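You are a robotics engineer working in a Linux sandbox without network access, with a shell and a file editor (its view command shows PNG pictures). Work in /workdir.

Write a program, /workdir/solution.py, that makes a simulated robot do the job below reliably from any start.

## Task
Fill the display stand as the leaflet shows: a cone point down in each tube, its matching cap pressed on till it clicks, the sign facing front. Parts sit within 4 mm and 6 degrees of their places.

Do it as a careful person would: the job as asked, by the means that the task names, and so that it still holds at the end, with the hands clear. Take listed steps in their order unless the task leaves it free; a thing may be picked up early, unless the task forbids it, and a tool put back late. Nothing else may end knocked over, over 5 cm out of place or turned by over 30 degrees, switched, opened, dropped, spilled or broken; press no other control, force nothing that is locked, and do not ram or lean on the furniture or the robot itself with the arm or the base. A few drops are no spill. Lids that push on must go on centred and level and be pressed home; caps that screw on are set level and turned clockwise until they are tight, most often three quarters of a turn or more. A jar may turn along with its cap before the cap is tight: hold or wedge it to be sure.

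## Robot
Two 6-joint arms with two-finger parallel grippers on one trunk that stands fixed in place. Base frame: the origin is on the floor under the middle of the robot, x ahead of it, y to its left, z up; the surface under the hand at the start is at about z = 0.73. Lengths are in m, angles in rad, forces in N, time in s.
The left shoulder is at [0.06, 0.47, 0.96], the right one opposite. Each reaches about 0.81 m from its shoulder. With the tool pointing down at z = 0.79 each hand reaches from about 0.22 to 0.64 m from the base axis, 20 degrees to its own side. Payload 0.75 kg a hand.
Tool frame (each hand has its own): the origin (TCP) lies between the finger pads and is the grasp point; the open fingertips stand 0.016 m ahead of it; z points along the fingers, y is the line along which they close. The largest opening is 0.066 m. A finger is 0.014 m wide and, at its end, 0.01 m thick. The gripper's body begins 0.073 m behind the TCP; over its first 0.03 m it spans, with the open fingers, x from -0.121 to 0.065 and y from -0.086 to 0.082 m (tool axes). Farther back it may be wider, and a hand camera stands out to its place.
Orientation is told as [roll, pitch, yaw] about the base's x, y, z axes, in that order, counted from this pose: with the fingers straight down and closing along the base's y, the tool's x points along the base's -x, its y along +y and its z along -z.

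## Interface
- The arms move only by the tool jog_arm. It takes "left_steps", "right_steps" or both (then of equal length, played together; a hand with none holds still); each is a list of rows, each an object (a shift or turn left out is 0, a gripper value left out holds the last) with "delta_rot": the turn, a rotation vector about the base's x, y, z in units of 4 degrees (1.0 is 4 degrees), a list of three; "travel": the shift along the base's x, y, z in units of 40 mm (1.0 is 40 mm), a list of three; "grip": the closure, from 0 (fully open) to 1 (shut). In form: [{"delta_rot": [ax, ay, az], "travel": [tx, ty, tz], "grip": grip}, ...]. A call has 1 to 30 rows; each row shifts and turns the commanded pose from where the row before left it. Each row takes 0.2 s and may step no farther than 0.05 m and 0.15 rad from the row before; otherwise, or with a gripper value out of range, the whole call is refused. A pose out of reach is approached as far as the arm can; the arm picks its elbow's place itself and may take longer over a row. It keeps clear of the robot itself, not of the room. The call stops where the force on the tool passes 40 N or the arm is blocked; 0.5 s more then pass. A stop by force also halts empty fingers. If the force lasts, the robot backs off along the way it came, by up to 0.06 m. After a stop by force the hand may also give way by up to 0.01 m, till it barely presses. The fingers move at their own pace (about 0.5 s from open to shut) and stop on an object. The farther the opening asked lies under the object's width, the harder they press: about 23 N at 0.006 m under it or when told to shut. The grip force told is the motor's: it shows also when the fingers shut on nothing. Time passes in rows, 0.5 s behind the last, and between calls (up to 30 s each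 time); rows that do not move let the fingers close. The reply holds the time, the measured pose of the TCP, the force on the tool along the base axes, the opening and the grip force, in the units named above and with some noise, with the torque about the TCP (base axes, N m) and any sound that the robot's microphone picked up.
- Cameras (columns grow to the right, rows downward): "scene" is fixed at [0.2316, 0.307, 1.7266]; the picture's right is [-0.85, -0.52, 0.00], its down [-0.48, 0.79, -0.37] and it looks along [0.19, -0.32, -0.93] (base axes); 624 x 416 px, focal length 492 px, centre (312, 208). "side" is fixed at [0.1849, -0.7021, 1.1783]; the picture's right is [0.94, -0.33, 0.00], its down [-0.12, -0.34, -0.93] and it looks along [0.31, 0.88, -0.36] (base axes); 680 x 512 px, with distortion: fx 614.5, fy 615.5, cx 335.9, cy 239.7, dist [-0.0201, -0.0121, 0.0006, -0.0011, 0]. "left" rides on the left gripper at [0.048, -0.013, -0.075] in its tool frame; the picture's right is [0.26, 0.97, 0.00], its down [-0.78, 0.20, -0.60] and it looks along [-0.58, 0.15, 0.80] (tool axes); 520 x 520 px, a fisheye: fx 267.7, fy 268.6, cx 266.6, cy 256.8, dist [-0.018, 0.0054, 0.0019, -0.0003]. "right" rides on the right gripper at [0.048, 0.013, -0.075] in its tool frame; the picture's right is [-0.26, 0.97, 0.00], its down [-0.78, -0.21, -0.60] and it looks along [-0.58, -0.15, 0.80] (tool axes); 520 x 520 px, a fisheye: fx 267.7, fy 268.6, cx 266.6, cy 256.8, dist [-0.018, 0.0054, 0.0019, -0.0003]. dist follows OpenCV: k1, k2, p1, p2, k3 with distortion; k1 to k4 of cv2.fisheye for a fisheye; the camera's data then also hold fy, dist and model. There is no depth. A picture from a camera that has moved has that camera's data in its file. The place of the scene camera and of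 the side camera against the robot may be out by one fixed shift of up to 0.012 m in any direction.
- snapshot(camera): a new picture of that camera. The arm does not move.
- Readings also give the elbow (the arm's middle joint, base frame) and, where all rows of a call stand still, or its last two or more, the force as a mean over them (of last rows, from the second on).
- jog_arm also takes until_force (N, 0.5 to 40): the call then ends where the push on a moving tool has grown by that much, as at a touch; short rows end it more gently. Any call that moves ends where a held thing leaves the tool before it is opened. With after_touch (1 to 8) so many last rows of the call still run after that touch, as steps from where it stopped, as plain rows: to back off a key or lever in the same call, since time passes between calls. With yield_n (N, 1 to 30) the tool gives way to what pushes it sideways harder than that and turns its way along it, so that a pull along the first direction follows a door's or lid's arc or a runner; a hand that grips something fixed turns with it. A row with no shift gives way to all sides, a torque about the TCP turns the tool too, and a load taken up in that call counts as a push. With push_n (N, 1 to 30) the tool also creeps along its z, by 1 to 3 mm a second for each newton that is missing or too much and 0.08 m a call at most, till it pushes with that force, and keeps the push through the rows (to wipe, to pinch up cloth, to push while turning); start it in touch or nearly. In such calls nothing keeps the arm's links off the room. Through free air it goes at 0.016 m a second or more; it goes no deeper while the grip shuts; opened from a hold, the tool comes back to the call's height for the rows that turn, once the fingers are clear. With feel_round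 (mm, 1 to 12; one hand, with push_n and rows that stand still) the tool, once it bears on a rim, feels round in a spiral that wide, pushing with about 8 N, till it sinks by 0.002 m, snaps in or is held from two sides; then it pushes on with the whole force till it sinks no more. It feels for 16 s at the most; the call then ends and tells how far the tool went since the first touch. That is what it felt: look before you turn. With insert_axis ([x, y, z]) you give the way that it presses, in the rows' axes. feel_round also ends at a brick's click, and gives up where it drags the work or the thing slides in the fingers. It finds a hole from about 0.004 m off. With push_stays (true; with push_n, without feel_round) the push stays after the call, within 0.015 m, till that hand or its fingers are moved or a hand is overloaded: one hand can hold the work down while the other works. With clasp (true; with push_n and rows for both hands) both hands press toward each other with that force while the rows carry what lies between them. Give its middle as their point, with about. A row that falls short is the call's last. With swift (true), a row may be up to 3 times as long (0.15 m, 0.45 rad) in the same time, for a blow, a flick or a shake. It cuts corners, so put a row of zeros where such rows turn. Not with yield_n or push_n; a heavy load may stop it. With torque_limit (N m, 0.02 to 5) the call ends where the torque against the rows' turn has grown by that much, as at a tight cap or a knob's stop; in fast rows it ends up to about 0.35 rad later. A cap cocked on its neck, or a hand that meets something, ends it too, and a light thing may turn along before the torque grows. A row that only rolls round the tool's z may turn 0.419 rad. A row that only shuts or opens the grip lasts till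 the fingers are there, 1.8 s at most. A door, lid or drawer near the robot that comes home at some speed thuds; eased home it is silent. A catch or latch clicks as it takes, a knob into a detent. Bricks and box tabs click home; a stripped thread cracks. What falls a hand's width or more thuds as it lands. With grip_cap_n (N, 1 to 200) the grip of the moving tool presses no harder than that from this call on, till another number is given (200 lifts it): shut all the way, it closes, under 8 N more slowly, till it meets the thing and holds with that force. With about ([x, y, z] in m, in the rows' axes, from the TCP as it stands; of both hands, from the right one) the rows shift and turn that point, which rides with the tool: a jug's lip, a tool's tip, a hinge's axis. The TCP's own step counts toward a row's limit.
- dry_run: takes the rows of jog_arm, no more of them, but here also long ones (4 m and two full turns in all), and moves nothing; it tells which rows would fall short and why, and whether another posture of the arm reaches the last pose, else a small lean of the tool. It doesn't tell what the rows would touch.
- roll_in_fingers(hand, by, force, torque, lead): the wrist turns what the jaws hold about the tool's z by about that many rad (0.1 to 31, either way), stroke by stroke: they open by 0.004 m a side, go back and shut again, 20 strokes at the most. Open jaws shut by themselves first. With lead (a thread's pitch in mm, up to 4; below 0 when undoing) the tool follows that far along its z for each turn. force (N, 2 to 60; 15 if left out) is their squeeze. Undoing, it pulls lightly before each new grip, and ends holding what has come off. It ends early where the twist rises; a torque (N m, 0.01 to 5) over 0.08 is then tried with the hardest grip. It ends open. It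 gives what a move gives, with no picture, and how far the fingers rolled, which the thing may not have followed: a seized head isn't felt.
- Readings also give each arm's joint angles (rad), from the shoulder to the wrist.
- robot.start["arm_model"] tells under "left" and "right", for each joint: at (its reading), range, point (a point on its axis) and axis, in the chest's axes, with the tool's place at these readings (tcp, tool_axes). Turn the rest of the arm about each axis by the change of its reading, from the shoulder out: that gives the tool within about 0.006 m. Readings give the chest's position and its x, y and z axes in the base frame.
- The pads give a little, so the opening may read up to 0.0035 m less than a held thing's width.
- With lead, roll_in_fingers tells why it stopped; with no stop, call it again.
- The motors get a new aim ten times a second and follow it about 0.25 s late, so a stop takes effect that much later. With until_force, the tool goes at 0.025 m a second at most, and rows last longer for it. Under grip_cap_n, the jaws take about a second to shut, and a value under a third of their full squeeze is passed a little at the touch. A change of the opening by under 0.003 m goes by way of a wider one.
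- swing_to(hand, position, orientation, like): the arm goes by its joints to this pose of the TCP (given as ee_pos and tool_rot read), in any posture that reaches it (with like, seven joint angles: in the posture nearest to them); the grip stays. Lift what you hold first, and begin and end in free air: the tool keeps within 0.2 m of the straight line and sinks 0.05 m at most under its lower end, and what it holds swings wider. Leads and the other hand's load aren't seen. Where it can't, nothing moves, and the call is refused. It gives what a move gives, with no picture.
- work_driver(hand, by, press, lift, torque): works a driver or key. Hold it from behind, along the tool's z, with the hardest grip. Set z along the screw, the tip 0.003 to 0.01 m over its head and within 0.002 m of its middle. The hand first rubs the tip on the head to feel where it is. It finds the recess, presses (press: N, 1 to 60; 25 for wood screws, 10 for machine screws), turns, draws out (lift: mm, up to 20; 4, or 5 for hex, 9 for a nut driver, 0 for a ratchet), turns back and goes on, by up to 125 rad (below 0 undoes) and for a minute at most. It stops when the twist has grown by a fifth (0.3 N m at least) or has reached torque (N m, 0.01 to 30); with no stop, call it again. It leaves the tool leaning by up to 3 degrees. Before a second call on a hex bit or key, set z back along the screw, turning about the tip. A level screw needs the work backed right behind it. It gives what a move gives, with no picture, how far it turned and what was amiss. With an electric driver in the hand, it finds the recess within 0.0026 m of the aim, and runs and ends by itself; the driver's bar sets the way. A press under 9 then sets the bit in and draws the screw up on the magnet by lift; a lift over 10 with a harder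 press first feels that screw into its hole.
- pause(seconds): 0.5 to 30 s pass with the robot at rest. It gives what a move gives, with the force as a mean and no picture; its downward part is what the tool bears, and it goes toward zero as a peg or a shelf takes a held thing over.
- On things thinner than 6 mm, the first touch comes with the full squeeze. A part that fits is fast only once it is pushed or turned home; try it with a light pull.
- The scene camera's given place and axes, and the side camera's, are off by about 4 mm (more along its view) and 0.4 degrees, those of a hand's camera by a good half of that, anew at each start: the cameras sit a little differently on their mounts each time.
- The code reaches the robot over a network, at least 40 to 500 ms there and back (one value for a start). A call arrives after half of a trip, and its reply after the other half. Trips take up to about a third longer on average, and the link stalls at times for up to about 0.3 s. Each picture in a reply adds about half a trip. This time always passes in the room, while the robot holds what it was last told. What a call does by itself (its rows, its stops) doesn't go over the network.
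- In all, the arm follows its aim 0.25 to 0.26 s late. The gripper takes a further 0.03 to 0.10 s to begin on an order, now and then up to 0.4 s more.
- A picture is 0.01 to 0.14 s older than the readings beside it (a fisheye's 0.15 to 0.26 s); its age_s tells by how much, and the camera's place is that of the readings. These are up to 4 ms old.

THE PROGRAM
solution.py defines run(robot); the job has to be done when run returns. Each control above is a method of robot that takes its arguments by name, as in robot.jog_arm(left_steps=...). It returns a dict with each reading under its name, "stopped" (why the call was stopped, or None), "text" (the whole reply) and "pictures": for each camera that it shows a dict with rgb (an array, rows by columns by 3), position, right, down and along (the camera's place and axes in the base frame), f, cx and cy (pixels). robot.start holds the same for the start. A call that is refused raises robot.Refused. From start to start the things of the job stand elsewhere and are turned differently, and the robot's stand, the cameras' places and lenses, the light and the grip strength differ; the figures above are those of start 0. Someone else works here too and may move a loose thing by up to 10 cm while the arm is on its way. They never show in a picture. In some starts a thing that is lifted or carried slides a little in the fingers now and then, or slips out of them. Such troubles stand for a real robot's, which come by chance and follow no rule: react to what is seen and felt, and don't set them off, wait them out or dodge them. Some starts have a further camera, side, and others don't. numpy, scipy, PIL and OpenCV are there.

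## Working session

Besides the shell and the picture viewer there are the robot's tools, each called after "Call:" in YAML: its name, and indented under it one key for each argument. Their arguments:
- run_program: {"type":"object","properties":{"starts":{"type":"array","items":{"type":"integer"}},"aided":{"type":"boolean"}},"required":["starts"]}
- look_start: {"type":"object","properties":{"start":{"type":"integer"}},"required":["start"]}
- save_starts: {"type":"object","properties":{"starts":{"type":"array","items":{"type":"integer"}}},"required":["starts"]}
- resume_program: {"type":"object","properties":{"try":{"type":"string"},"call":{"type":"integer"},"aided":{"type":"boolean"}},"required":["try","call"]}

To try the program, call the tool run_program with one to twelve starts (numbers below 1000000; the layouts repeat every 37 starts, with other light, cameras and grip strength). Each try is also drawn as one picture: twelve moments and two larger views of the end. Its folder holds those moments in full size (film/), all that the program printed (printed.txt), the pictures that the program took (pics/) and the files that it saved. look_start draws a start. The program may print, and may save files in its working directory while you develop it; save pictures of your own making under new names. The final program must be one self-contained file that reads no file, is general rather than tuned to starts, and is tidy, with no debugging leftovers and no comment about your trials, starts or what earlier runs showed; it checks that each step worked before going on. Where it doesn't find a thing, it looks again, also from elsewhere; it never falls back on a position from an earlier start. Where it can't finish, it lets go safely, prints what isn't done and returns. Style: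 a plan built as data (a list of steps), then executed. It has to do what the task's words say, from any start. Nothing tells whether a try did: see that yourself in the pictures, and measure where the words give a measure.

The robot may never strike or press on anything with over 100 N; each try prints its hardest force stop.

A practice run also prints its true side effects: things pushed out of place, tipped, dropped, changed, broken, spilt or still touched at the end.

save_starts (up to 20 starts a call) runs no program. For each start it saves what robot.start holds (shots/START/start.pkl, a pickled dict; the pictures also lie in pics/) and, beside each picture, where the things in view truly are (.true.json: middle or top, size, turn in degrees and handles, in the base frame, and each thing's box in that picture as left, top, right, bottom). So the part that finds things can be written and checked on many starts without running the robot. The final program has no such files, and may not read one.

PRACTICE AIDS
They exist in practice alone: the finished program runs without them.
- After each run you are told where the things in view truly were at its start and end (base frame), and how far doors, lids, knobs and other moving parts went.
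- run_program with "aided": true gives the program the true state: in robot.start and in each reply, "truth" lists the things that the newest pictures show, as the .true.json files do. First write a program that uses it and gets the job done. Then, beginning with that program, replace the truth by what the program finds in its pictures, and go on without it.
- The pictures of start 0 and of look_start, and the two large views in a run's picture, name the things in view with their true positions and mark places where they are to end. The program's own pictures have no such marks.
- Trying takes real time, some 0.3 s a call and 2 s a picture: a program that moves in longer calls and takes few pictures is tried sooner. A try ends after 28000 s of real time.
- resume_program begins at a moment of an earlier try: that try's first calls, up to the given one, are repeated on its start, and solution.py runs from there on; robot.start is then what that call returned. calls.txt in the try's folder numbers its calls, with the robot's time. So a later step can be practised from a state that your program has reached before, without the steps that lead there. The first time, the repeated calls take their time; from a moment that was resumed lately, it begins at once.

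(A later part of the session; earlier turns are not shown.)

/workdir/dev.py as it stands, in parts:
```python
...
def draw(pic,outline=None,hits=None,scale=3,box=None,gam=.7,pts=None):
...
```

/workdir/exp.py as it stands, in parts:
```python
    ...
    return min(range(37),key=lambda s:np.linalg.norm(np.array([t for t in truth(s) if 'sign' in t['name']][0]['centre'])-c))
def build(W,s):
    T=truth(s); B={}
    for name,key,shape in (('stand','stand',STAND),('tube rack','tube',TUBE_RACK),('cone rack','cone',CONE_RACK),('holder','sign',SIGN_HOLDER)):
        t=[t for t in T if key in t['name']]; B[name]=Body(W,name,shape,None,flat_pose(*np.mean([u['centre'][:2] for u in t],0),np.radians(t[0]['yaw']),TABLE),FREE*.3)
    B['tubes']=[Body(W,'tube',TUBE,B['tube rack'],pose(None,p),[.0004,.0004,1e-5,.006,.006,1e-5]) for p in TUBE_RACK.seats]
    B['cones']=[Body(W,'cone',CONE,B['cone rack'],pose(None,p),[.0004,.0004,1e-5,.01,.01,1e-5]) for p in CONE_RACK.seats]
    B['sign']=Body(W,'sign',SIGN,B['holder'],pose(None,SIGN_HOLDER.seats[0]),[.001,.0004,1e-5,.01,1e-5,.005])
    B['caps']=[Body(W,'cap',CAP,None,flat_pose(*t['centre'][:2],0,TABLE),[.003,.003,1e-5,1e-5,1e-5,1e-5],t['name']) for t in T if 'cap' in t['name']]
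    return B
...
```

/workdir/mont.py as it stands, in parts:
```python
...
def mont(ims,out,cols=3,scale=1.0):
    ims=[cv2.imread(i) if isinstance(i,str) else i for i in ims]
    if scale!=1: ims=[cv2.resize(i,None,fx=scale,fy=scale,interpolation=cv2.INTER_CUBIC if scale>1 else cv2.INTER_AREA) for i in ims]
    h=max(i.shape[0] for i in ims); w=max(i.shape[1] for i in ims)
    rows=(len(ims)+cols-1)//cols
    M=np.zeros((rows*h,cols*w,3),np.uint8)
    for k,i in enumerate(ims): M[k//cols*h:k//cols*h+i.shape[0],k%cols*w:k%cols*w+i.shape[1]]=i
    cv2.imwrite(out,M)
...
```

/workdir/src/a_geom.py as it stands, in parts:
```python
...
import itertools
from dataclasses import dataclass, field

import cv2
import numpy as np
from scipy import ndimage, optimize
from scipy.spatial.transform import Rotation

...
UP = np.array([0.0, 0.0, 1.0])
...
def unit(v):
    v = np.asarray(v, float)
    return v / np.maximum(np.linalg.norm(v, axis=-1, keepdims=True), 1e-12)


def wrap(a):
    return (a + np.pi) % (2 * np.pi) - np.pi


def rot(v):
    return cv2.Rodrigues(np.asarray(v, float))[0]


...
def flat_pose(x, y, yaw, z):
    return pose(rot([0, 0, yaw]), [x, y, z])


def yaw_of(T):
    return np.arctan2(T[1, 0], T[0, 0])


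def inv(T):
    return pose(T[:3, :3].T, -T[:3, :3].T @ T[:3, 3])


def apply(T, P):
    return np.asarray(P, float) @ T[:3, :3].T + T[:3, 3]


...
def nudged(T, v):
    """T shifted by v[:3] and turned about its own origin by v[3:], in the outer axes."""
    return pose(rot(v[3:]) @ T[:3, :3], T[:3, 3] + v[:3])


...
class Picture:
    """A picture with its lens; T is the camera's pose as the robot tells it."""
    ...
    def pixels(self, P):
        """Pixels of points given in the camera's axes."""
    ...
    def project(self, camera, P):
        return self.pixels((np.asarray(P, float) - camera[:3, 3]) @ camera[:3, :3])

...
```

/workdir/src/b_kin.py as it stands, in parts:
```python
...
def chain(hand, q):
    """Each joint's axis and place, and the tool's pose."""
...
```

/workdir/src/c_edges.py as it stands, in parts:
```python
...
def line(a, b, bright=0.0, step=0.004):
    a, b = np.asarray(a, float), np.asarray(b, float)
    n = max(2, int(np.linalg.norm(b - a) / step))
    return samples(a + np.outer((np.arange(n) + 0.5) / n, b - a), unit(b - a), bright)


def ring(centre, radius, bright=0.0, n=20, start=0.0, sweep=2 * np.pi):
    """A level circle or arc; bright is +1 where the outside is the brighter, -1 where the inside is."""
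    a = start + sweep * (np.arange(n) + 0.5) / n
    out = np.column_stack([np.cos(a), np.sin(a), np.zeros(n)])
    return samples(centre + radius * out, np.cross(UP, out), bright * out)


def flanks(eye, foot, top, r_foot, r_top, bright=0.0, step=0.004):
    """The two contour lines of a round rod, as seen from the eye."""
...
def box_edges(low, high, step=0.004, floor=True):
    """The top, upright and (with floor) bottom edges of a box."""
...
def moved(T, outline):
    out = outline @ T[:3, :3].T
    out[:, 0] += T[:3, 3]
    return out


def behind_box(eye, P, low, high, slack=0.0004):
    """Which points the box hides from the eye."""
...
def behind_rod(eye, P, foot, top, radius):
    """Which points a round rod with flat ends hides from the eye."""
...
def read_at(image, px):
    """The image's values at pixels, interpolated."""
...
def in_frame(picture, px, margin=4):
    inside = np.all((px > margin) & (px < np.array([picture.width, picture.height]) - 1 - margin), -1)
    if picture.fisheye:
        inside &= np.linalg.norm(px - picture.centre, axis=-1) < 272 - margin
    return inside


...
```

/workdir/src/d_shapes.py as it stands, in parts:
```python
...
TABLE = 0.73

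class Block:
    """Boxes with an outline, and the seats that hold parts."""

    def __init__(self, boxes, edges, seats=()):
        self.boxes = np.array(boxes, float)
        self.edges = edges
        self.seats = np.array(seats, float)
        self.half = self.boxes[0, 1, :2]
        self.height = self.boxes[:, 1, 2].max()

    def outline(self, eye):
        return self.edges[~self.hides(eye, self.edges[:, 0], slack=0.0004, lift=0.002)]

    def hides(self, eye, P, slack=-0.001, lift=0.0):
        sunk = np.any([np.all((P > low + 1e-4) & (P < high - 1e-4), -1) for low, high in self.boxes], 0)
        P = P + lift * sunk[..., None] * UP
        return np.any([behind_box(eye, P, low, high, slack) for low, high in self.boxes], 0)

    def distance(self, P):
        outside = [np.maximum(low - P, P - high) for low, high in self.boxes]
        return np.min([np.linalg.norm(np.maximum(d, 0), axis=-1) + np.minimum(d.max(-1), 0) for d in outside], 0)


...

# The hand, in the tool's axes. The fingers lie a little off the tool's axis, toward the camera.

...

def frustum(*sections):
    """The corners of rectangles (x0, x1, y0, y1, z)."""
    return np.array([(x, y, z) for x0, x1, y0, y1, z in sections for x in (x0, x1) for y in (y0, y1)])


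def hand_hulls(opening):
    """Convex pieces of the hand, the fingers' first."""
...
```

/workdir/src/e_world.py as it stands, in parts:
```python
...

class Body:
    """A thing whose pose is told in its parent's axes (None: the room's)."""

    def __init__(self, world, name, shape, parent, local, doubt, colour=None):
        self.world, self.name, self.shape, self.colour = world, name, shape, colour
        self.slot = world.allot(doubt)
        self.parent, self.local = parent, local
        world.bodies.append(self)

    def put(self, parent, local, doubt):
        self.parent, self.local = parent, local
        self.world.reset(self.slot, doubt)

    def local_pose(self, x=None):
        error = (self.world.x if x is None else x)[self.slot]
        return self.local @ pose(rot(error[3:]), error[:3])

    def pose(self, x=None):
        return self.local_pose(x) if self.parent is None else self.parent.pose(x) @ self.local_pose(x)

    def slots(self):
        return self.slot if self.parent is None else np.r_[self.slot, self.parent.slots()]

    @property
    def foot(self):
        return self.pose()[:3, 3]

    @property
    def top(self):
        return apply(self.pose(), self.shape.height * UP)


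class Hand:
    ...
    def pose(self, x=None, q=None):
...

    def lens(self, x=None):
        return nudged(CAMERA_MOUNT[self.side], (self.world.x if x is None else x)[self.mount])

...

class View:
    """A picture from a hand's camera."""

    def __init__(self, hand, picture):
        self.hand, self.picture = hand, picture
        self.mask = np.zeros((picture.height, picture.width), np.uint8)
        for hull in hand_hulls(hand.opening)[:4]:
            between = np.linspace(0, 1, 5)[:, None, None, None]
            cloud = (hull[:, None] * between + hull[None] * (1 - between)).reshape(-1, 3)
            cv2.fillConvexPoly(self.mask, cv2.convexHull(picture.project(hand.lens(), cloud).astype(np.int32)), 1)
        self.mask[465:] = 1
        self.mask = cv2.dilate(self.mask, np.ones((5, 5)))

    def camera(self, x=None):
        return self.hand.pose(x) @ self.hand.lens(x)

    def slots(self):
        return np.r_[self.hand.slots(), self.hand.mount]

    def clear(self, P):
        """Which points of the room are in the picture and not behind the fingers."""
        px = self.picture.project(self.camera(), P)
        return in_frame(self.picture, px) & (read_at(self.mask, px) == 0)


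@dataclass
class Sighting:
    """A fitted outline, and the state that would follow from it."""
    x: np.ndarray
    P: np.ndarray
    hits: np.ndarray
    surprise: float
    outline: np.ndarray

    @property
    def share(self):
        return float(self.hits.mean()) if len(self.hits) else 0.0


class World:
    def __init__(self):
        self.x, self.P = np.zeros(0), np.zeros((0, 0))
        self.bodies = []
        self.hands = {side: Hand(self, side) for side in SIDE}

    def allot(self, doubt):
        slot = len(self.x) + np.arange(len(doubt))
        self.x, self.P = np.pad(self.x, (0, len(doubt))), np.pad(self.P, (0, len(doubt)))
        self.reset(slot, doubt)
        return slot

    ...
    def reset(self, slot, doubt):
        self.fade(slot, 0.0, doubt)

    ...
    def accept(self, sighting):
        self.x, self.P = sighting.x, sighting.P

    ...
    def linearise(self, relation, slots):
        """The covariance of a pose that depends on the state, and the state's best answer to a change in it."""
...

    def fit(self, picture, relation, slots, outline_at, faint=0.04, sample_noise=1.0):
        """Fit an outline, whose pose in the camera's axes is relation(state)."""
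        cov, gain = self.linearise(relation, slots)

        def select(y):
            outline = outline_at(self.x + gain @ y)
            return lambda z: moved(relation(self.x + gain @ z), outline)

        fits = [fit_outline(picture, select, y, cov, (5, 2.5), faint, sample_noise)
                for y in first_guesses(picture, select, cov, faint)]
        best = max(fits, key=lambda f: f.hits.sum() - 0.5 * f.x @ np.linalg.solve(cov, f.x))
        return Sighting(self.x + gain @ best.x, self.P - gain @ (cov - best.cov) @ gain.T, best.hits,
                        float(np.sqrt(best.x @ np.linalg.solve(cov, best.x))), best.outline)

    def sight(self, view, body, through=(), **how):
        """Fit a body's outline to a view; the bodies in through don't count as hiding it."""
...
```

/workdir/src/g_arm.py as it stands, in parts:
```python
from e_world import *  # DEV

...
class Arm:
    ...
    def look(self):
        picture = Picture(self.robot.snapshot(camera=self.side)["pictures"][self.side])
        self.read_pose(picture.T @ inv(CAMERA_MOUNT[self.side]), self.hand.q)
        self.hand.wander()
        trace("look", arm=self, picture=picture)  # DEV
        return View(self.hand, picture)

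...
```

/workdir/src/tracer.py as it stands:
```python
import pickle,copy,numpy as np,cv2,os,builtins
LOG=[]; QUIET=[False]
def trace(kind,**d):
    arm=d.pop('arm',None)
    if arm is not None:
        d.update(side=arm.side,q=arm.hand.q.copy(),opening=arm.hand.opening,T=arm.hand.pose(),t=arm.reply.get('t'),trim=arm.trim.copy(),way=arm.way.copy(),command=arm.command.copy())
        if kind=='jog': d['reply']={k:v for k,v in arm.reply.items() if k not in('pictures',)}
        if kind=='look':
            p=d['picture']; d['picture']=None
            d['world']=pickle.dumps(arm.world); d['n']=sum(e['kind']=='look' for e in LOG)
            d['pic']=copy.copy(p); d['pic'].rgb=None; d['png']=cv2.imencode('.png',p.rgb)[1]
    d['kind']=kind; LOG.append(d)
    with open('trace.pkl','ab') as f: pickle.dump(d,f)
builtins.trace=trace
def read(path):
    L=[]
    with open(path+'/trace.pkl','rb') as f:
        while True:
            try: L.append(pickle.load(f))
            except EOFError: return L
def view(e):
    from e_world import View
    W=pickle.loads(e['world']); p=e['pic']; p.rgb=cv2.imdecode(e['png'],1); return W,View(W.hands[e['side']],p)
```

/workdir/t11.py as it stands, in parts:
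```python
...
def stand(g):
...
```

```bash
cd /workdir; python - <<'E'
import re
p='src/d_shapes.py'; s=open(p).read()
a=s.index('class Block:'); b=s.index('# The hand, in the tool')
new='''def lattice(low, high, z, step):
    """Points that cover a level rectangle."""
    xs, ys = (np.linspace(a, b, int((b - a) / step) + 2) for a, b in zip(low[:2], high[:2]))
    return np.array([(x, y, z) for x in xs for y in ys])


class Block:
    """Boxes with an outline, patches of colour to know them by, and the seats that hold parts."""

    def __init__(self, boxes, edges, patches, seats=(), symmetry=2):
        self.boxes = np.array(boxes, float)
        self.edges, self.patches, self.symmetry = edges, patches, symmetry
        self.seats = np.array(seats, float)
        self.height = self.boxes[:, 1, 2].max()
        self.skin = np.concatenate([edges[:, 0]] + [lattice(low, high, high[2], 0.012) for low, high in self.boxes])
        self.top_edges = edges[(np.abs(edges[:, 1, 2]) < 0.01) & (edges[:, 0, 2] > 0.01)]

    def outline(self, eye):
        return self.edges[~self.hides(eye, self.edges[:, 0], slack=0.0004, lift=0.002)]

    def hides(self, eye, P, slack=-0.001, lift=0.0):
        sunk = np.any([np.all((P > low + 1e-4) & (P < high - 1e-4), -1) for low, high in self.boxes], 0)
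        P = P + lift * sunk[..., None] * UP
        return np.any([behind_box(eye, P, low, high, slack) for low, high in self.boxes], 0)


class Rod:
    """A round part, straight or tapered."""

    def __init__(self, height, r_foot, r_top):
        self.height, self.r_foot, self.r_top = height, r_foot, r_top
        self.skin = np.concatenate([ring(k * height * UP, r_foot + k * (r_top - r_foot), n=10)[:, 0]
                                    for k in np.linspace(0, 1, int(height / 0.008) + 2)])

    def outline(self, eye):
        top, toward = self.height * UP, np.arctan2(eye[1], eye[0])
        parts = [flanks(eye, 0 * UP, top, self.r_foot, self.r_top, step=self.height / 24 + 0.001)]
        for centre, radius, whole in ((top, self.r_top, eye[2] > self.height), (0 * UP, self.r_foot, eye[2] < 0)):
            if whole:
                parts.append(ring(centre, radius, n=24))
            elif np.hypot(eye[0], eye[1]) > 1.2 * radius > 0.004:
                parts.append(ring(centre, radius, n=10, start=toward - 1.3, sweep=2.6))
        return np.concatenate(parts)

    def hides(self, eye, P):
        return behind_rod(eye, P, 0 * UP, self.height * UP, max(self.r_foot, self.r_top) + 0.001)


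class Leaflet:
    """An A3 sheet that leans back on its easel, facing -y, with the origin under its plan of the stand."""

    lean, symmetry, height = 0.5, 1, 0.266

    def __init__(self):
        corners = self.on_sheet([(-0.064, 0.0105), (0.064, 0.0105), (0.064, 0.117), (-0.064, 0.117)])
        rim = self.on_sheet([(-0.334, 0.297), (-0.334, 0), (0.086, 0), (0.086, 0.297)])
        middle = corners.mean(0)
        panel = [line(a, b, unit((a + b) / 2 - middle)) for a, b in zip(corners, np.roll(corners, 1, 0))]
        self.edges = np.concatenate(panel + [line(a, b, step=0.01) for a, b in zip(rim, rim[1:])])
        self.top_edges = np.concatenate([panel[1], panel[3]])
        self.dots = self.on_sheet([(u, v) for v in (0.052, 0.095) for u in (-0.039, 0, 0.039)])
        self.patches = [("green", self.on_sheet([(u, v) for u in np.linspace(-0.056, 0.056, 7) for v in (0.032, 0.074)])),
                        ("paper", self.on_sheet([(u, v) for u in (-0.072, 0.074) for v in (0.032, 0.074)]))]
        self.skin = self.on_sheet(lattice((-0.334, 0), (0.086, 0.297), 0, 0.015)[:, :2])

    def on_sheet(self, uv):
        return np.asarray(uv) @ [[1, 0, 0], [0, np.sin(self.lean), np.cos(self.lean)]] + 0.005 * UP

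    def outline(self, eye):
        return self.edges

    def hides(self, eye, P):
        R = rot([-self.lean, 0, 0])
        return behind_box(eye @ R, P @ R, (-0.334, -0.003, 0), (0.086, 0.003, 0.302), -0.002)


def stand_shape():
    """Three tiers, lowest at the front (-y): a slot for the sign, then two rows of holes."""
    half = 0.075
    profile = [(-0.06, 0), (-0.06, 0.016), (-0.036, 0.016), (-0.036, 0.036),
               (0.012, 0.036), (0.012, 0.056), (0.06, 0.056), (0.06, 0)]
    holes = np.array([(x, y, z) for y, z in ((-0.012, 0.036), (0.036, 0.056)) for x in (-0.046, 0, 0.046)])
    edges = [line((-half, *profile[k]), (half, *profile[k])) for k in (1, 3, 5, 6)]
    edges += [line((x, *a), (x, *b)) for x in (-half, half) for a, b in zip(profile, profile[1:])]
    edges += [ring(hole - 0.0016 * UP, 0.0101, bright=1) for hole in holes]
    boxes = [((-half, y, 0), (half, 0.06, z)) for y, z in profile[1:6:2]]
    between = np.concatenate([holes + [x, 0, 0] for x in (-0.02, 0.02)] + [holes[:3] * [1.4, 0, 0] + [0, -0.048, 0.016]])
    return Block(boxes, np.concatenate(edges), [("green", between)], holes - 0.0278 * UP, symmetry=1)


def rack_shape(half, height, colour, seats, hole=0.0):
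    low, high = np.array([-half[0], -half[1], 0]), np.array([half[0], half[1], height])
    rims = [ring(np.array([x, y, height]), hole, n=12) for x, y, _ in seats if hole]
    return Block([(low, high)], np.concatenate([box_edges(low, high)] + rims),
                 [(colour, lattice(low + 0.007, high - 0.007, height, 0.04))], seats)


def sign_shape():
    low, high = (-0.045, -0.0015, 0), (0.045, 0.0015, 0.042)
    return Block([(low, high)], box_edges(low, high, step=0.003), [])


STAND = stand_shape()
TUBE_RACK = rack_shape((0.072, 0.048), 0.0305, "slate",
                       [(x, y, 0.006) for y in (-0.023, 0.023) for x in (-0.046, 0, 0.046)], hole=0.01)
CONE_RACK = rack_shape((0.0417, 0.0712), 0.034, "brown",
                       [(x, y, 0.008) for y in (-0.045, 0, 0.045) for x in (-0.019, 0.019)])
SIGN_HOLDER = rack_shape((0.055, 0.025), 0.0148, "brown", [(0, 0, 0.006)])
SIGN_HOLDER.patches.append(("yellow", np.array([(x, 0, 0.04) for x in (-0.03, 0, 0.03)])))
SIGN = sign_shape()
LEAFLET = Leaflet()
TUBE = Rod(0.117, 0.0095, 0.0095)
CONE = Rod(0.109, 0.002, 0.0065)
CAP = Rod(0.015, 0.0118, 0.0118)

'''
open(p,'w').write(s[:a]+new+s[b:])

p='src/e_world.py'; s=open(p).read()
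a=s.index('class View:'); b=s.index('@dataclass\nclass Sighting')
new='''class View:
    """A picture from a camera that is fixed in the room, whose place is in doubt by the state's slot."""

    def __init__(self, world, picture, slot):
        self.world, self.picture, self.slot = world, picture, slot
        self.mask = np.zeros((picture.height, picture.width), np.uint8)
        self.mask_arms(world.hands.values())

    def camera(self, x=None):
        return nudged(self.picture.T, (self.world.x if x is None else x)[self.slot])

    def slots(self):
        return self.slot

    def mask_arms(self, hands):
        back = inv(self.camera())
        for hand in hands:
            centres, radii = hand.balls()
            centres = apply(back, centres)
            for centre, radius, px in zip(centres, radii, self.picture.pixels(centres)):
                if centre[2] > 0.02:
                    size = self.picture.focal[0] * radius / np.linalg.norm(centre)
                    cv2.circle(self.mask, (int(px[0]), int(px[1])), int(size) + 2, 1, -1)

    def clear(self, P):
        """Which points of the room are in the picture and not behind the robot."""
        px = self.picture.project(self.camera(), P)
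        return in_frame(self.picture, px) & (read_at(self.mask, px) == 0)

    @cached_property
    def tones(self):
        """The logarithms of the picture's colours, counted from the grey of the table."""
        tones = np.log(cv2.GaussianBlur(self.picture.rgb.astype(np.float32), (0, 0), 0.6) + 4)
        table = lattice((0.22, -0.4), (0.7, 0.5), TABLE, 0.01)
        table = table[self.clear(table)]
        if len(table) < 50:
            return tones - np.median(tones)
        found = read_at(tones, self.picture.project(self.camera(), table))
        light = found.mean(1)
        return tones - np.median(found[light >= np.percentile(light, 40)], 0)

    def tones_at(self, P):
        return read_at(self.tones, self.picture.project(self.camera(), P))


class HandView(View):
    """A picture from a hand's camera."""

    def __init__(self, hand, picture):
        self.world, self.hand, self.picture = hand.world, hand, picture
        self.mask = np.zeros((picture.height, picture.width), np.uint8)
        for hull in hand_hulls(hand.opening)[:4]:
            between = np.linspace(0, 1, 5)[:, None, None, None]
            cloud = (hull[:, None] * between + hull[None] * (1 - between)).reshape(-1, 3)
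            cv2.fillConvexPoly(self.mask, cv2.convexHull(picture.project(hand.lens(), cloud).astype(np.int32)), 1)
        self.mask[465:] = 1
        self.mask = cv2.dilate(self.mask, np.ones((5, 5)))
        self.mask_arms(other for other in self.world.hands.values() if other is not hand)

    def camera(self, x=None):
        return self.hand.pose(x) @ self.hand.lens(x)

    def slots(self):
        return np.r_[self.hand.slots(), self.hand.mount]


'''
s=s[:a]+new+s[b:]
s=s.replace('''    def lens(self, x=None):''','''    def balls(self):
        """The centres and radii of balls that roughly cover the arm."""
        places = chain(self.side, self.q)[1]
        links = np.concatenate([np.linspace(places[1], places[2], 9), np.linspace(places[2], places[4], 9)])
        return np.r_[links, apply(self.pose(), HAND_BALLS[:, :3])], np.r_[[0.045] * 18, HAND_BALLS[:, 3]]

    def lens(self, x=None):''')
open(p,'w').write(s)
p='src/d_shapes.py'; s=open(p).read()
s=s.replace('''

def frustum(''','''HAND_BALLS = np.array([(0, 0, -0.01, 0.025), (0, 0, -0.05, 0.045), (0, 0.04, -0.11, 0.06), (0, -0.04, -0.11, 0.06),
                       (0.05, 0, -0.09, 0.035), (-0.085, 0, -0.12, 0.05), (0, 0, -0.17, 0.045)])


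def frustum(''',1)
open(p,'w').write(s)
p='src/a_geom.py'; s=open(p).read()
s=s.replace('from dataclasses import dataclass, field\n','from dataclasses import dataclass, field\nfrom functools import cached_property, lru_cache\n').replace('from scipy.spatial.transform','from scipy.spatial import ConvexHull\nfrom scipy.spatial.transform')
open(p,'w').write(s)
p='src/g_arm.py'; s=open(p).read()
s=s.replace('return View(self.hand','return HandView(self.hand').replace('from e_world import','from f_find import'); open(p,'w').write(s)
p='src/tracer.py'; s=open(p).read()
s=s.replace('import View','import HandView').replace('W,View(','W,HandView('); open(p,'w').write(s)
E
cat > src/f_find.py <<'E'
from e_world import *  # DEV

# ----------------------------------------------------------- finding things
#
# A picture is redrawn as seen from straight above, once for each level at which a shape has marks.
# The marks (edges and patches of colour) are then tried at every place and turn.

CELL = 0.0025
WORK_AREA = np.array([(0.16, -0.5), (0.9, 0.56)])
HUES = {"green": 2.41, "brown": 0.47, "yellow": 0.98, "pink": -0.52}
GREYS = {"slate": (-0.55, 0.35), "paper": (0.25, 0.5)}
COLOURS = ("brown", "white", "pink")


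def likeness(tones, colour):
    """How well tones match a named colour, from 0 to 1."""
    red, green, blue = np.moveaxis(tones, -1, 0)
    a, b = red - (green + blue) / 2, 0.866 * (green - blue)
    grey = 1 / (1 + (a * a + b * b) / 0.14 ** 2)
    if colour in HUES:
        return (1 - grey) * np.exp(-np.square(wrap(np.arctan2(b, a) - HUES[colour]) / 0.45))
    light, spread = GREYS.get(colour, (0.3, 1.5))
    return grey * np.exp(-np.square(((red + green + blue) / 3 - light) / spread))


def colour_at(view, P):
    """The name of the colour that most of these points show, or None."""
    P = P[view.clear(P)]
    if len(P) == 0:
        return None
    tones = view.tones_at(P)
    votes = {colour: np.median(likeness(tones, colour)) for colour in COLOURS}
    best = max(votes, key=votes.get)
    return best if votes[best] > 0.35 else None


class Charts:
    """What a view shows over an area of the table, level by level."""

    def __init__(self, view, area):
        self.view, self.origin, self.charts = view, area[0], {}
        self.grid = np.stack(np.meshgrid(*(np.arange(a, b, CELL) for a, b in area.T), indexing="ij"), -1)

    def chart(self, level, feature):
        """The match with a colour's name, or with an edge's direction in twelfths of a half turn."""
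        if level not in self.charts:
            P = np.dstack([self.grid, np.full(self.grid.shape[:2], TABLE + level)])
            tones = self.view.tones_at(P)
            slopes = [cv2.Sobel(tones, -1, *order, scale=0.125) for order in ((0, 1), (1, 0))]
            self.charts[level] = {"tones": tones, "slopes": slopes, "clear": self.view.clear(P)}
        known = self.charts[level]
        if feature not in known:
            known[feature] = np.where(known["clear"], self.match(known, feature), 0.2).astype(np.float32)
        return known[feature]

    @staticmethod
    def match(known, feature):
        if feature == "white":
            light = known["tones"].mean(-1)
            above = light - cv2.morphologyEx(light, cv2.MORPH_OPEN, np.ones((15, 15)))
            return likeness(known["tones"], feature) * np.clip(above / 0.08, 0, 1)
        if isinstance(feature, str):
            return likeness(known["tones"], feature)
        c, s = np.float32([np.cos(feature * np.pi / 12), np.sin(feature * np.pi / 12)])
        dx, dy = known["slopes"]
        across, along = np.square(c * dy - s * dx).mean(-1), np.square(c * dx + s * dy).mean(-1)
        return across / (across + 2 * along + 0.03 ** 2)


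def search(view, edges, patches, turns, area=WORK_AREA, count=3):
    """The best (score, pose) for marks that stand on the table within an area."""
    points = np.concatenate([edges[:, 0]] + [P for _, P in patches])
    pad = int(np.linalg.norm(points[:, :2], axis=1).max() / CELL) + 2
    charts = Charts(view, area + pad * CELL * np.array([[-1], [1]]))
    rows, columns = np.array(charts.grid.shape[:2]) - 2 * pad

    def mean(P, features):
        total = np.zeros((rows, columns), np.float32)
        for (x, y, z), feature in zip(P, features):
            i, j = pad + round(x / CELL), pad + round(y / CELL)
            total += charts.chart(round(z / 0.004) * 0.004, feature)[i:i + rows, j:j + columns]
        return total / len(P)

    edges = edges[::1 + len(edges) // 100]
    best, best_turn = np.zeros((2, rows, columns), np.float32)
    for turn in turns:
        T = flat_pose(0, 0, turn, 0)
        turned = moved(T, edges)
        directions = np.round(np.arctan2(turned[:, 1, 1], turned[:, 1, 0]) * 12 / np.pi).astype(int) % 12
        score = mean(turned[:, 0], directions.tolist())
        for colour, P in patches:
            score *= np.sqrt(mean(apply(T, P), [colour] * len(P)))
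        best_turn[score > best] = turn
        best = np.maximum(best, score)
    peaks = np.argwhere((best == ndimage.maximum_filter(best, 7)) & (best > 0.1))
    peaks = peaks[np.argsort(-best[tuple(peaks.T)])[:count]]
    return [(float(best[i, j]), flat_pose(*charts.grid[i + pad, j + pad], best_turn[i, j], TABLE)) for i, j in peaks]


def search_block(view, shape, area=WORK_AREA):
    return search(view, shape.top_edges, shape.patches, np.arange(0, 2 * np.pi / shape.symmetry, np.pi / 36), area)


def search_caps(view, colour, area=WORK_AREA):
    top = CAP.height * UP
    return search(view, ring(top, CAP.r_top, n=24), [(colour, ring(top, 0.006, n=8)[:, 0])] * 2, [0.0], area, count=10)
E
cat > t32.py <<'E'
from exp import *
import g_arm
class Fake: pass
def load(d,cam='scene'):
    st,out,r=pickle.load(open(d+'/parked.pkl','rb')); W=World(); f=Fake(); f.start=r
    A={h:Arm(f,W,h) for h in SIDE}; p=Picture(out[cam])
    return W,(View(W,p,W.allot([.007]*3+[.005]*3)) if cam in('scene','side') else HandView(W.hands[cam],p))
if __name__=='__main__':
  for d in sorted(glob.glob('runs/012*')):
    W,V=load(d,sys.argv[1]); B=build(World(),int(d[-2:])%37); t=time.time(); o=d[-2:]
    for n,sh in (('stand',STAND),('tube rack',TUBE_RACK),('cone rack',CONE_RACK),('holder',SIGN_HOLDER),('leaflet',LEAFLET)):
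        c=search_block(V,sh)
        if not c: o+=' | -'; continue
        T=c[0][1]; other=[s for s,U in c if np.linalg.norm(U[:3,3]-T[:3,3])>.05]
        o+=' | %.2f/%.2f'%(c[0][0],other[0] if other else 0)
        if n in B: o+=' %2.0fmm %3.0fd'%(1000*np.linalg.norm(T[:3,3]-B[n].foot),np.degrees(wrap(sh.symmetry*(yaw_of(T)-yaw_of(B[n].pose()))))/sh.symmetry)
        else: o+=' %.2f %.2f %.0f'%(*T[:2,3],np.degrees(wrap(yaw_of(T))))
    print(o,'| %.1fs'%(time.time()-t))
    print('    ',*[c+' '+' '.join('%.2f'%s for s,T in search_caps(V,c)[:4]) for c in COLOURS],sep=' | ')
E
python t32.py scene
```

```text
38 | 0.59/0.00 11mm  -2d | 0.56/0.00  8mm   1d | 0.64/0.42 10mm  -3d | 0.69/0.31  9mm  -1d | 0.62/0.37 0.64 -0.20 -90 | 5.5s
     | brown 0.64 0.62 0.62 0.61 | white 0.89 0.88 0.56 0.54 | pink 0.78 0.77 0.54 0.45
42 | 0.72/0.00  6mm   1d | 0.39/0.00  8mm  -1d | 0.57/0.50  9mm  -3d | 0.66/0.36  8mm  -0d | 0.41/0.27 0.61 -0.01 -100 | 6.1s
     | brown 0.72 0.69 0.63 0.63 | white 0.78 0.78 0.73 0.73 | pink 0.67 0.67 0.66 0.61
45 | 0.75/0.00  8mm  -0d | 0.39/0.00  8mm  -3d | 0.75/0.00  9mm   2d | 0.70/0.25  7mm   2d | 0.68/0.42 0.59 -0.22 -90 | 6.1s
     | brown 0.86 0.83 0.80 0.76 | white 0.92 0.88 0.82 0.80 | pink 0.88 0.87 0.83 0.78
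47 | 0.64/0.00 13mm   3d | 0.54/0.00 12mm  -1d | 0.70/0.52 14mm  -2d | 0.76/0.47 15mm  -0d | 0.50/0.00 0.64 -0.08 -85 | 5.9s
     | brown 0.75 0.74 0.73 0.65 | white 0.89 0.87 0.81 0.75 | pink 0.79 0.79 0.79 0.73
50 | 0.80/0.00 14mm  -2d | 0.53/0.00 11mm  -1d | 0.76/0.62 14mm   1d | 0.74/0.32 13mm  -1d | 0.48/0.43 0.69 -0.14 -100 | 6.0s
     | brown 0.85 0.80 0.64 0.63 | white 0.92 0.88 0.62 0.59 | pink 0.75 0.74 0.60 0.60
51 | 0.84/0.00 17mm   0d | 0.50/0.00 16mm  -1d | 0.70/0.00 14mm  -2d | 0.79/0.32 16mm   1d | 0.64/0.47 0.79 -0.11 -95 | 5.8s
     | brown 0.87 0.85 0.82 0.80 | white 0.91 0.91 0.81 0.78 | pink 0.81 0.80 0.80 0.78
55 | 0.76/0.00  7mm   0d | 0.48/0.00  8mm  -2d | 0.68/0.46  7mm  -2d | 0.76/0.48  5mm  -2d | 0.74/0.52 0.61 -0.18 -90 | 5.2s
     | brown 0.85 0.84 0.82 0.77 | white 0.93 0.87 0.83 0.81 | pink 0.83 0.81 0.79 0.79
59 | 0.74/0.00  6mm  -2d | 0.52/0.33  6mm   0d | 0.73/0.41  5mm  -1d | 0.43/0.40 846mm   9d | 0.33/0.32 0.30 -0.03 -80 | 4.7s
     | brown 0.86 0.82 0.76 0.66 | white 0.76 0.69 0.59 0.58 | pink 0.71 0.68 0.68 0.58
60 | 0.82/0.00 15mm   2d | 0.62/0.00 15mm   1d | 0.75/0.00 16mm   0d | 0.78/0.35 18mm  -1d | 0.65/0.37 0.84 -0.12 -90 | 5.0s
     | brown 0.86 0.82 0.81 0.66 | white 0.89 0.89 0.78 0.45 | pink 0.79 0.78 0.74 0.37
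61 | 0.68/0.00  8mm   0d | 0.64/0.45  6mm  -0d | 0.75/0.55  9mm   2d | 0.75/0.27 11mm   1d | 0.53/0.31 0.68 -0.19 -95 | 3.8s
     | brown 0.76 0.75 0.63 0.62 | white 0.92 0.89 0.58 0.58 | pink 0.74 0.72 0.63 0.58
71 | 0.80/0.00 11mm   0d | 0.45/0.00 13mm  -2d | 0.74/0.53 12mm  -1d | 0.77/0.42  9mm   1d | 0.51/0.43 0.57 0.08 -100 | 4.4s
     | brown 0.84 0.81 0.79 0.74 | white 0.87 0.84 0.69 0.68 | pink 0.78 0.77 0.77 0.71
72 | 0.78/0.00  5mm  -1d | 0.50/0.00  4mm   2d | 0.74/0.00  6mm  -1d | 0.79/0.32  5mm   1d | 0.60/0.37 0.76 -0.00 -85 | 5.1s
     | brown 0.84 0.82 0.77 0.75 | white 0.85 0.84 0.66 0.63 | pink 0.82 0.81 0.75 0.71
```

```bash
cd /workdir; python - <<'E'
p='src/d_shapes.py'; s=open(p).read()
s=s.replace('''SIGN_HOLDER.patches.append(("yellow", np.array([(x, 0, 0.04) for x in (-0.03, 0, 0.03)])))\n''','')
s=s.replace('[("green", self.on_sheet([(u, v) for u in np.linspace','[("dark", self.on_sheet([(u, v) for u in np.linspace')
s=s.replace('self.top_edges = np.concatenate([panel[1], panel[3]])','self.top_edges = np.concatenate([panel[0][::3], panel[1], panel[2][::3], panel[3]])')
open(p,'w').write(s)
p='src/e_world.py'; s=open(p).read()
a=s.index('FREE ='); b=s.index('    def local_pose')
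s=s[:a]+'''

class Body:
    """A thing whose pose is told in its parent's axes (None: the room's). It has no place till it is put."""

    def __init__(self, world, name, shape, colour=None):
        self.world, self.name, self.shape, self.colour = world, name, shape, colour
        self.slot = world.allot(np.ones(6))
        self.parent = self.local = None
        world.things.append(self)

    def put(self, parent, local, doubt):
        self.parent, self.local = parent, local
        self.world.reset(self.slot, np.maximum(doubt, 1e-5))

    def lose(self):
        self.parent = self.local = None

    @property
    def known(self):
        return self.local is not None and (not isinstance(self.parent, Body) or self.parent.known)

'''+s[b:]
s=s.replace("        self.bodies = []\n","        self.things = []\n")
s=s.replace('''    def allot(self, doubt):''','''    @property
    def bodies(self):
        return [body for body in self.things if body.known]

    def allot(self, doubt):''')
s=s.replace('''    def fit(self, picture,''','''    def pin(self, view, body, doubt):
        """Tie a body's place on the table to where a view shows it, so that it shares the camera's error."""
        camera = view.camera()
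        cov, gain = self.linearise(lambda x: camera @ inv(view.camera(x)) @ body.pose(x), np.r_[view.slots(), body.slot])
        info = np.diag(np.array([1 / doubt[0], 1 / doubt[0], 0, 0, 0, 1 / doubt[1]]) ** 2)
        self.P -= gain @ (cov - np.linalg.inv(np.linalg.inv(cov) + info)) @ gain.T

    def fit(self, picture,''')
open(p,'w').write(s)
p='src/f_find.py'; s=open(p).read()
s=s.replace('''GREYS = {"slate": (-0.55, 0.35), "paper": (0.25, 0.5)}''','''GREYS = {"slate": (-0.55, 0.35), "paper": (0.25, 0.55), "white": (0.3, 1.5)}''')
s=s.replace('''    grey = 1 / (1 +''','''    light = (red + green + blue) / 3
    if colour == "dark":
        return np.clip(-light / 0.5, 0, 1)
    grey = 1 / (1 +''')
s=s.replace('''    light, spread = GREYS.get(colour, (0.3, 1.5))
    return grey * np.exp(-np.square(((red + green + blue) / 3 - light) / spread))''','''    level, spread = GREYS[colour]
    return grey * np.exp(-np.square((light - level) / spread))''')
s=s.replace('''class Charts:
    """What a view shows over an area of the table, level by level."""
''','''class Charts:
    """What a view shows over an area of the table, level by level, apart from the bodies that are known."""
''')
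s=s.replace('''indexing="ij"), -1)

    def chart''','''indexing="ij"), -1)
        self.taken = np.zeros_like(view.mask)
        for body in view.world.bodies:
            P = apply(inv(view.camera()) @ body.pose(), body.shape.skin)
            if P[:, 2].min() > 0:
                cv2.fillConvexPoly(self.taken, cv2.convexHull(view.picture.pixels(P).astype(np.int32)), 1)

    def chart''')
s=s.replace("self.view, self.origin, self.charts = view, area[0], {}","self.view, self.charts = view, {}")
s=s.replace('''            self.charts[level] = {"tones": tones, "slopes": slopes, "clear": self.view.clear(P)}''','''            free = read_at(self.taken, self.view.picture.project(self.view.camera(), P)) == 0
            self.charts[level] = {"tones": tones, "slopes": slopes, "clear": self.view.clear(P) & free}''')
a=s.index('def search_block')
s=s[:a]+'''def marks(body):
    """The edges, patches and turns by which a body that stands on the table is sought."""
    shape = body.shape
    if shape is CAP:
        top = CAP.height * UP
        return ring(top, CAP.r_top, n=24), [(body.colour, ring(top, 0.006, n=8)[:, 0])] * 2, [0.0]
    return shape.top_edges, shape.patches, np.arange(0, 2 * np.pi / shape.symmetry, np.pi / 36)


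def around(point, radius):
    return np.clip(point[:2] + [[-radius], [radius]], *WORK_AREA)


def find(view, body, area=WORK_AREA, yaw=0.0):
    """Seek a lost body in a view and put it where its outline fits best, of like turns in that nearest to yaw."""
    world, round_ = view.world, body.shape is CAP

    def attempt(T):
        turn = 0.0 if round_ else yaw + wrap(body.shape.symmetry * (yaw_of(T) - yaw)) / body.shape.symmetry
        body.put(None, flat_pose(*T[:2, 3], turn, TABLE), [0.05, 0.05, 0, 0, 0, 0 if round_ else 0.3])
        world.pin(view, body, (0.004, 0.05))
        return world.sight(view, body)

    rated = []
    for score, T in search(view, *marks(body), area):
        state = world.x.copy(), world.P.copy()
        sighting = attempt(T)
        rated.append((score * sighting.share * (len(sighting.hits) >= 15), T))
        trace("find", name=body.name, score=score, share=sighting.share, n=len(sighting.hits), T=T)  # DEV
        world.x, world.P = state
    body.lose()
    rating, T = max(rated, key=lambda r: r[0], default=(0, None))
    if rating > (0.45 if round_ else 0.24):
        world.accept(attempt(T))
    return body.known
'''
open(p,'w').write(s)
p='exp.py'; s=open(p).read()
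a=s.index('def build'); b=s.index('def see')
s=s[:a]+'''def mk(W,name,shape,parent,local,doubt,colour=None):
    b=Body(W,name,shape,colour); b.put(parent,local,doubt); return b
FREE=np.array([.01,.01,0,0,0,.05])
'''+s[a:b].replace('Body(W','mk(W')+s[b:]
open(p,'w').write(s)
E
cat > t33.py <<'E'
from t32 import *
import builtins
F=[]; builtins.trace=lambda k,**d:F.append(d)
def survey(W,V,show=True):
    B={}; o=''
    for n,sh,c in [('stand',STAND,None),('cone rack',CONE_RACK,None),('tube rack',TUBE_RACK,None),('leaflet',LEAFLET,None),('holder',SIGN_HOLDER,None)]+[(c+str(k),CAP,c) for c in COLOURS for k in (0,1,2)]:
        F.clear(); b=B[n]=Body(W,n,sh,c); ok=find(V,b); r=sorted(F,key=lambda f:-f['score']*f['share'])
        o+=' %s%s'%(n[0] if sh is not CAP or n[-1]=='0' else '','%.2f*%.2f'%(r[0]['score'],r[0]['share']) if r else '-')+('' if ok else '!')
        if ok and sh in (CONE_RACK,TUBE_RACK): B[n[:4]+'s']=[mk(W,n[:4],CONE if sh is CONE_RACK else TUBE,b,pose(None,p),[.0004,.0004,0,.006,.006,0]) for p in sh.seats]
    if B['leaflet'].known: o+=' '+''.join((colour_at(V,apply(B['leaflet'].pose(),d+.003*np.r_[np.eye(3),-np.eye(3)]*[1,.5,.8])) or '?')[0] for d in LEAFLET.dots)
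    return B,o
if __name__=='__main__':
  ims=[]
  for d in sorted(glob.glob('runs/012*')):
    W,V=load(d,sys.argv[1]); B,o=survey(W,V); print(d[-2:],o.replace('0.','.'))
    C=V.camera(); pts=np.concatenate([V.picture.project(C,apply(b.pose(),b.shape.outline(apply(inv(b.pose()),C[:3,3]))[::2,0])) for b in W.bodies if b.name not in('tube','cone')] or [np.zeros((0,2))])
    ims.append(draw(V.picture,pts=pts,scale=1,box=(0,0,700,600),gam=1))
  mont(ims,'v/m.png',3,.8)
E
sed -i '/^if __name__/,$d' t32.py; time python t33.py scene
```

```text
38  s.59*.99 c.66*.99 t.53*.89 l.82*.94 h.81*1.00 b.66*1.00 .62*.98 .22*.63! w.88*.94 .90*.90 .33*.50! p.77*.96 .79*.88 .16*1.00! bwpbwp
42  s.72*.99 c.57*.88 t.39*.86 l.84*1.00 h.67*1.00 b.71*.96 .69*.85 .33*.81! w.72*1.00 .79*.85 .33*.90! p.65*.92 .62*.92 .11*1.00! bwpbwp
45  s.75*.98 c.75*.99 t.40*.79 l.82*1.00 h.75*.96 b.87*.98 .75*.98 .49*.73! w.93*.92 .83*.94 .47*.73! p.83*.90 .78*.96 .13*1.00! bwpbwp
47  s.64*.99 c.70*.96 t.54*.84 l.79*1.00 h.86*1.00 b.75*1.00 .63*.96 .38*.67! w.89*.88 .87*.87 .46*.79! p.79*.98 .80*.94 .15*1.00! bwpbwp
50  s.80*.99 c.76*.99 t.52*.88 l.84*.96 h.83*.98 b.86*1.00 .82*.94 .43*.69! w.92*.94 .87*.92 .41*.62! p.72*1.00 .75*.90 .18*.00! bwpbwp
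51  s.84*.97 c.72*.96 t.50*.90 l.87*1.00 h.84*.97 b.86*1.00 .87*.96 .45*.58! w.92*.94 .92*.85 .35*.71! p.82*.98 .80*.92 .18*1.00! bwpbwp
55  s.76*1.00 c.67*.97 t.48*.84 l.90*1.00 h.81*1.00 b.85*1.00 .84*1.00 .41*.67! w.87*.96 .92*.87 .48*.87! p.81*.94 .79*.92 .18*.89! bwpbwp
59  s.74*.96 c.71*.94 t.51*.87 l.71*.95 h.77*.96 b.85*1.00 .83*1.00 .40*.69! w.57*1.00 .59*.90 .42*.83! p.69*.98 .71*.92 .12*1.00! bwpbwp
60  s.82*.99 c.77*.94 t.62*.95 l.88*1.00 h.84*1.00 b.85*1.00 .84*1.00 .43*.65! w.91*.85 .91*.81 .37*.67! p.82*1.00 .76*.98 .19*.96! bwpbwp
61  s.68*.95 c.74*.98 t.63*.92 l.86*1.00 h.80*.88 b.75*1.00 .76*.98 .34*.56! w.91*.94 .91*.92 .44*.69! p.73*.96 .71*.98 .16*1.00! bwpbwp
71  s.80*.99 c.73*.94 t.46*.86 l.82*1.00 h.79*1.00 b.84*.98 .76*.92 .40*.83! w.84*.98 .87*.88 .39*.85! p.78*.96 .76*.98 .12*1.00! bwpbwp
72  s.78*.93 c.75*.98 t.52*.93 l.84*1.00 h.81*.98 b.85*.96 .83*.98 .41*.77! w.84*1.00 .85*.92 .46*.73! p.81*1.00 .81*.96 .20*1.00! bwpbwp
real	3m8.842s
user	3m0.406s
sys	0m4.362s
```

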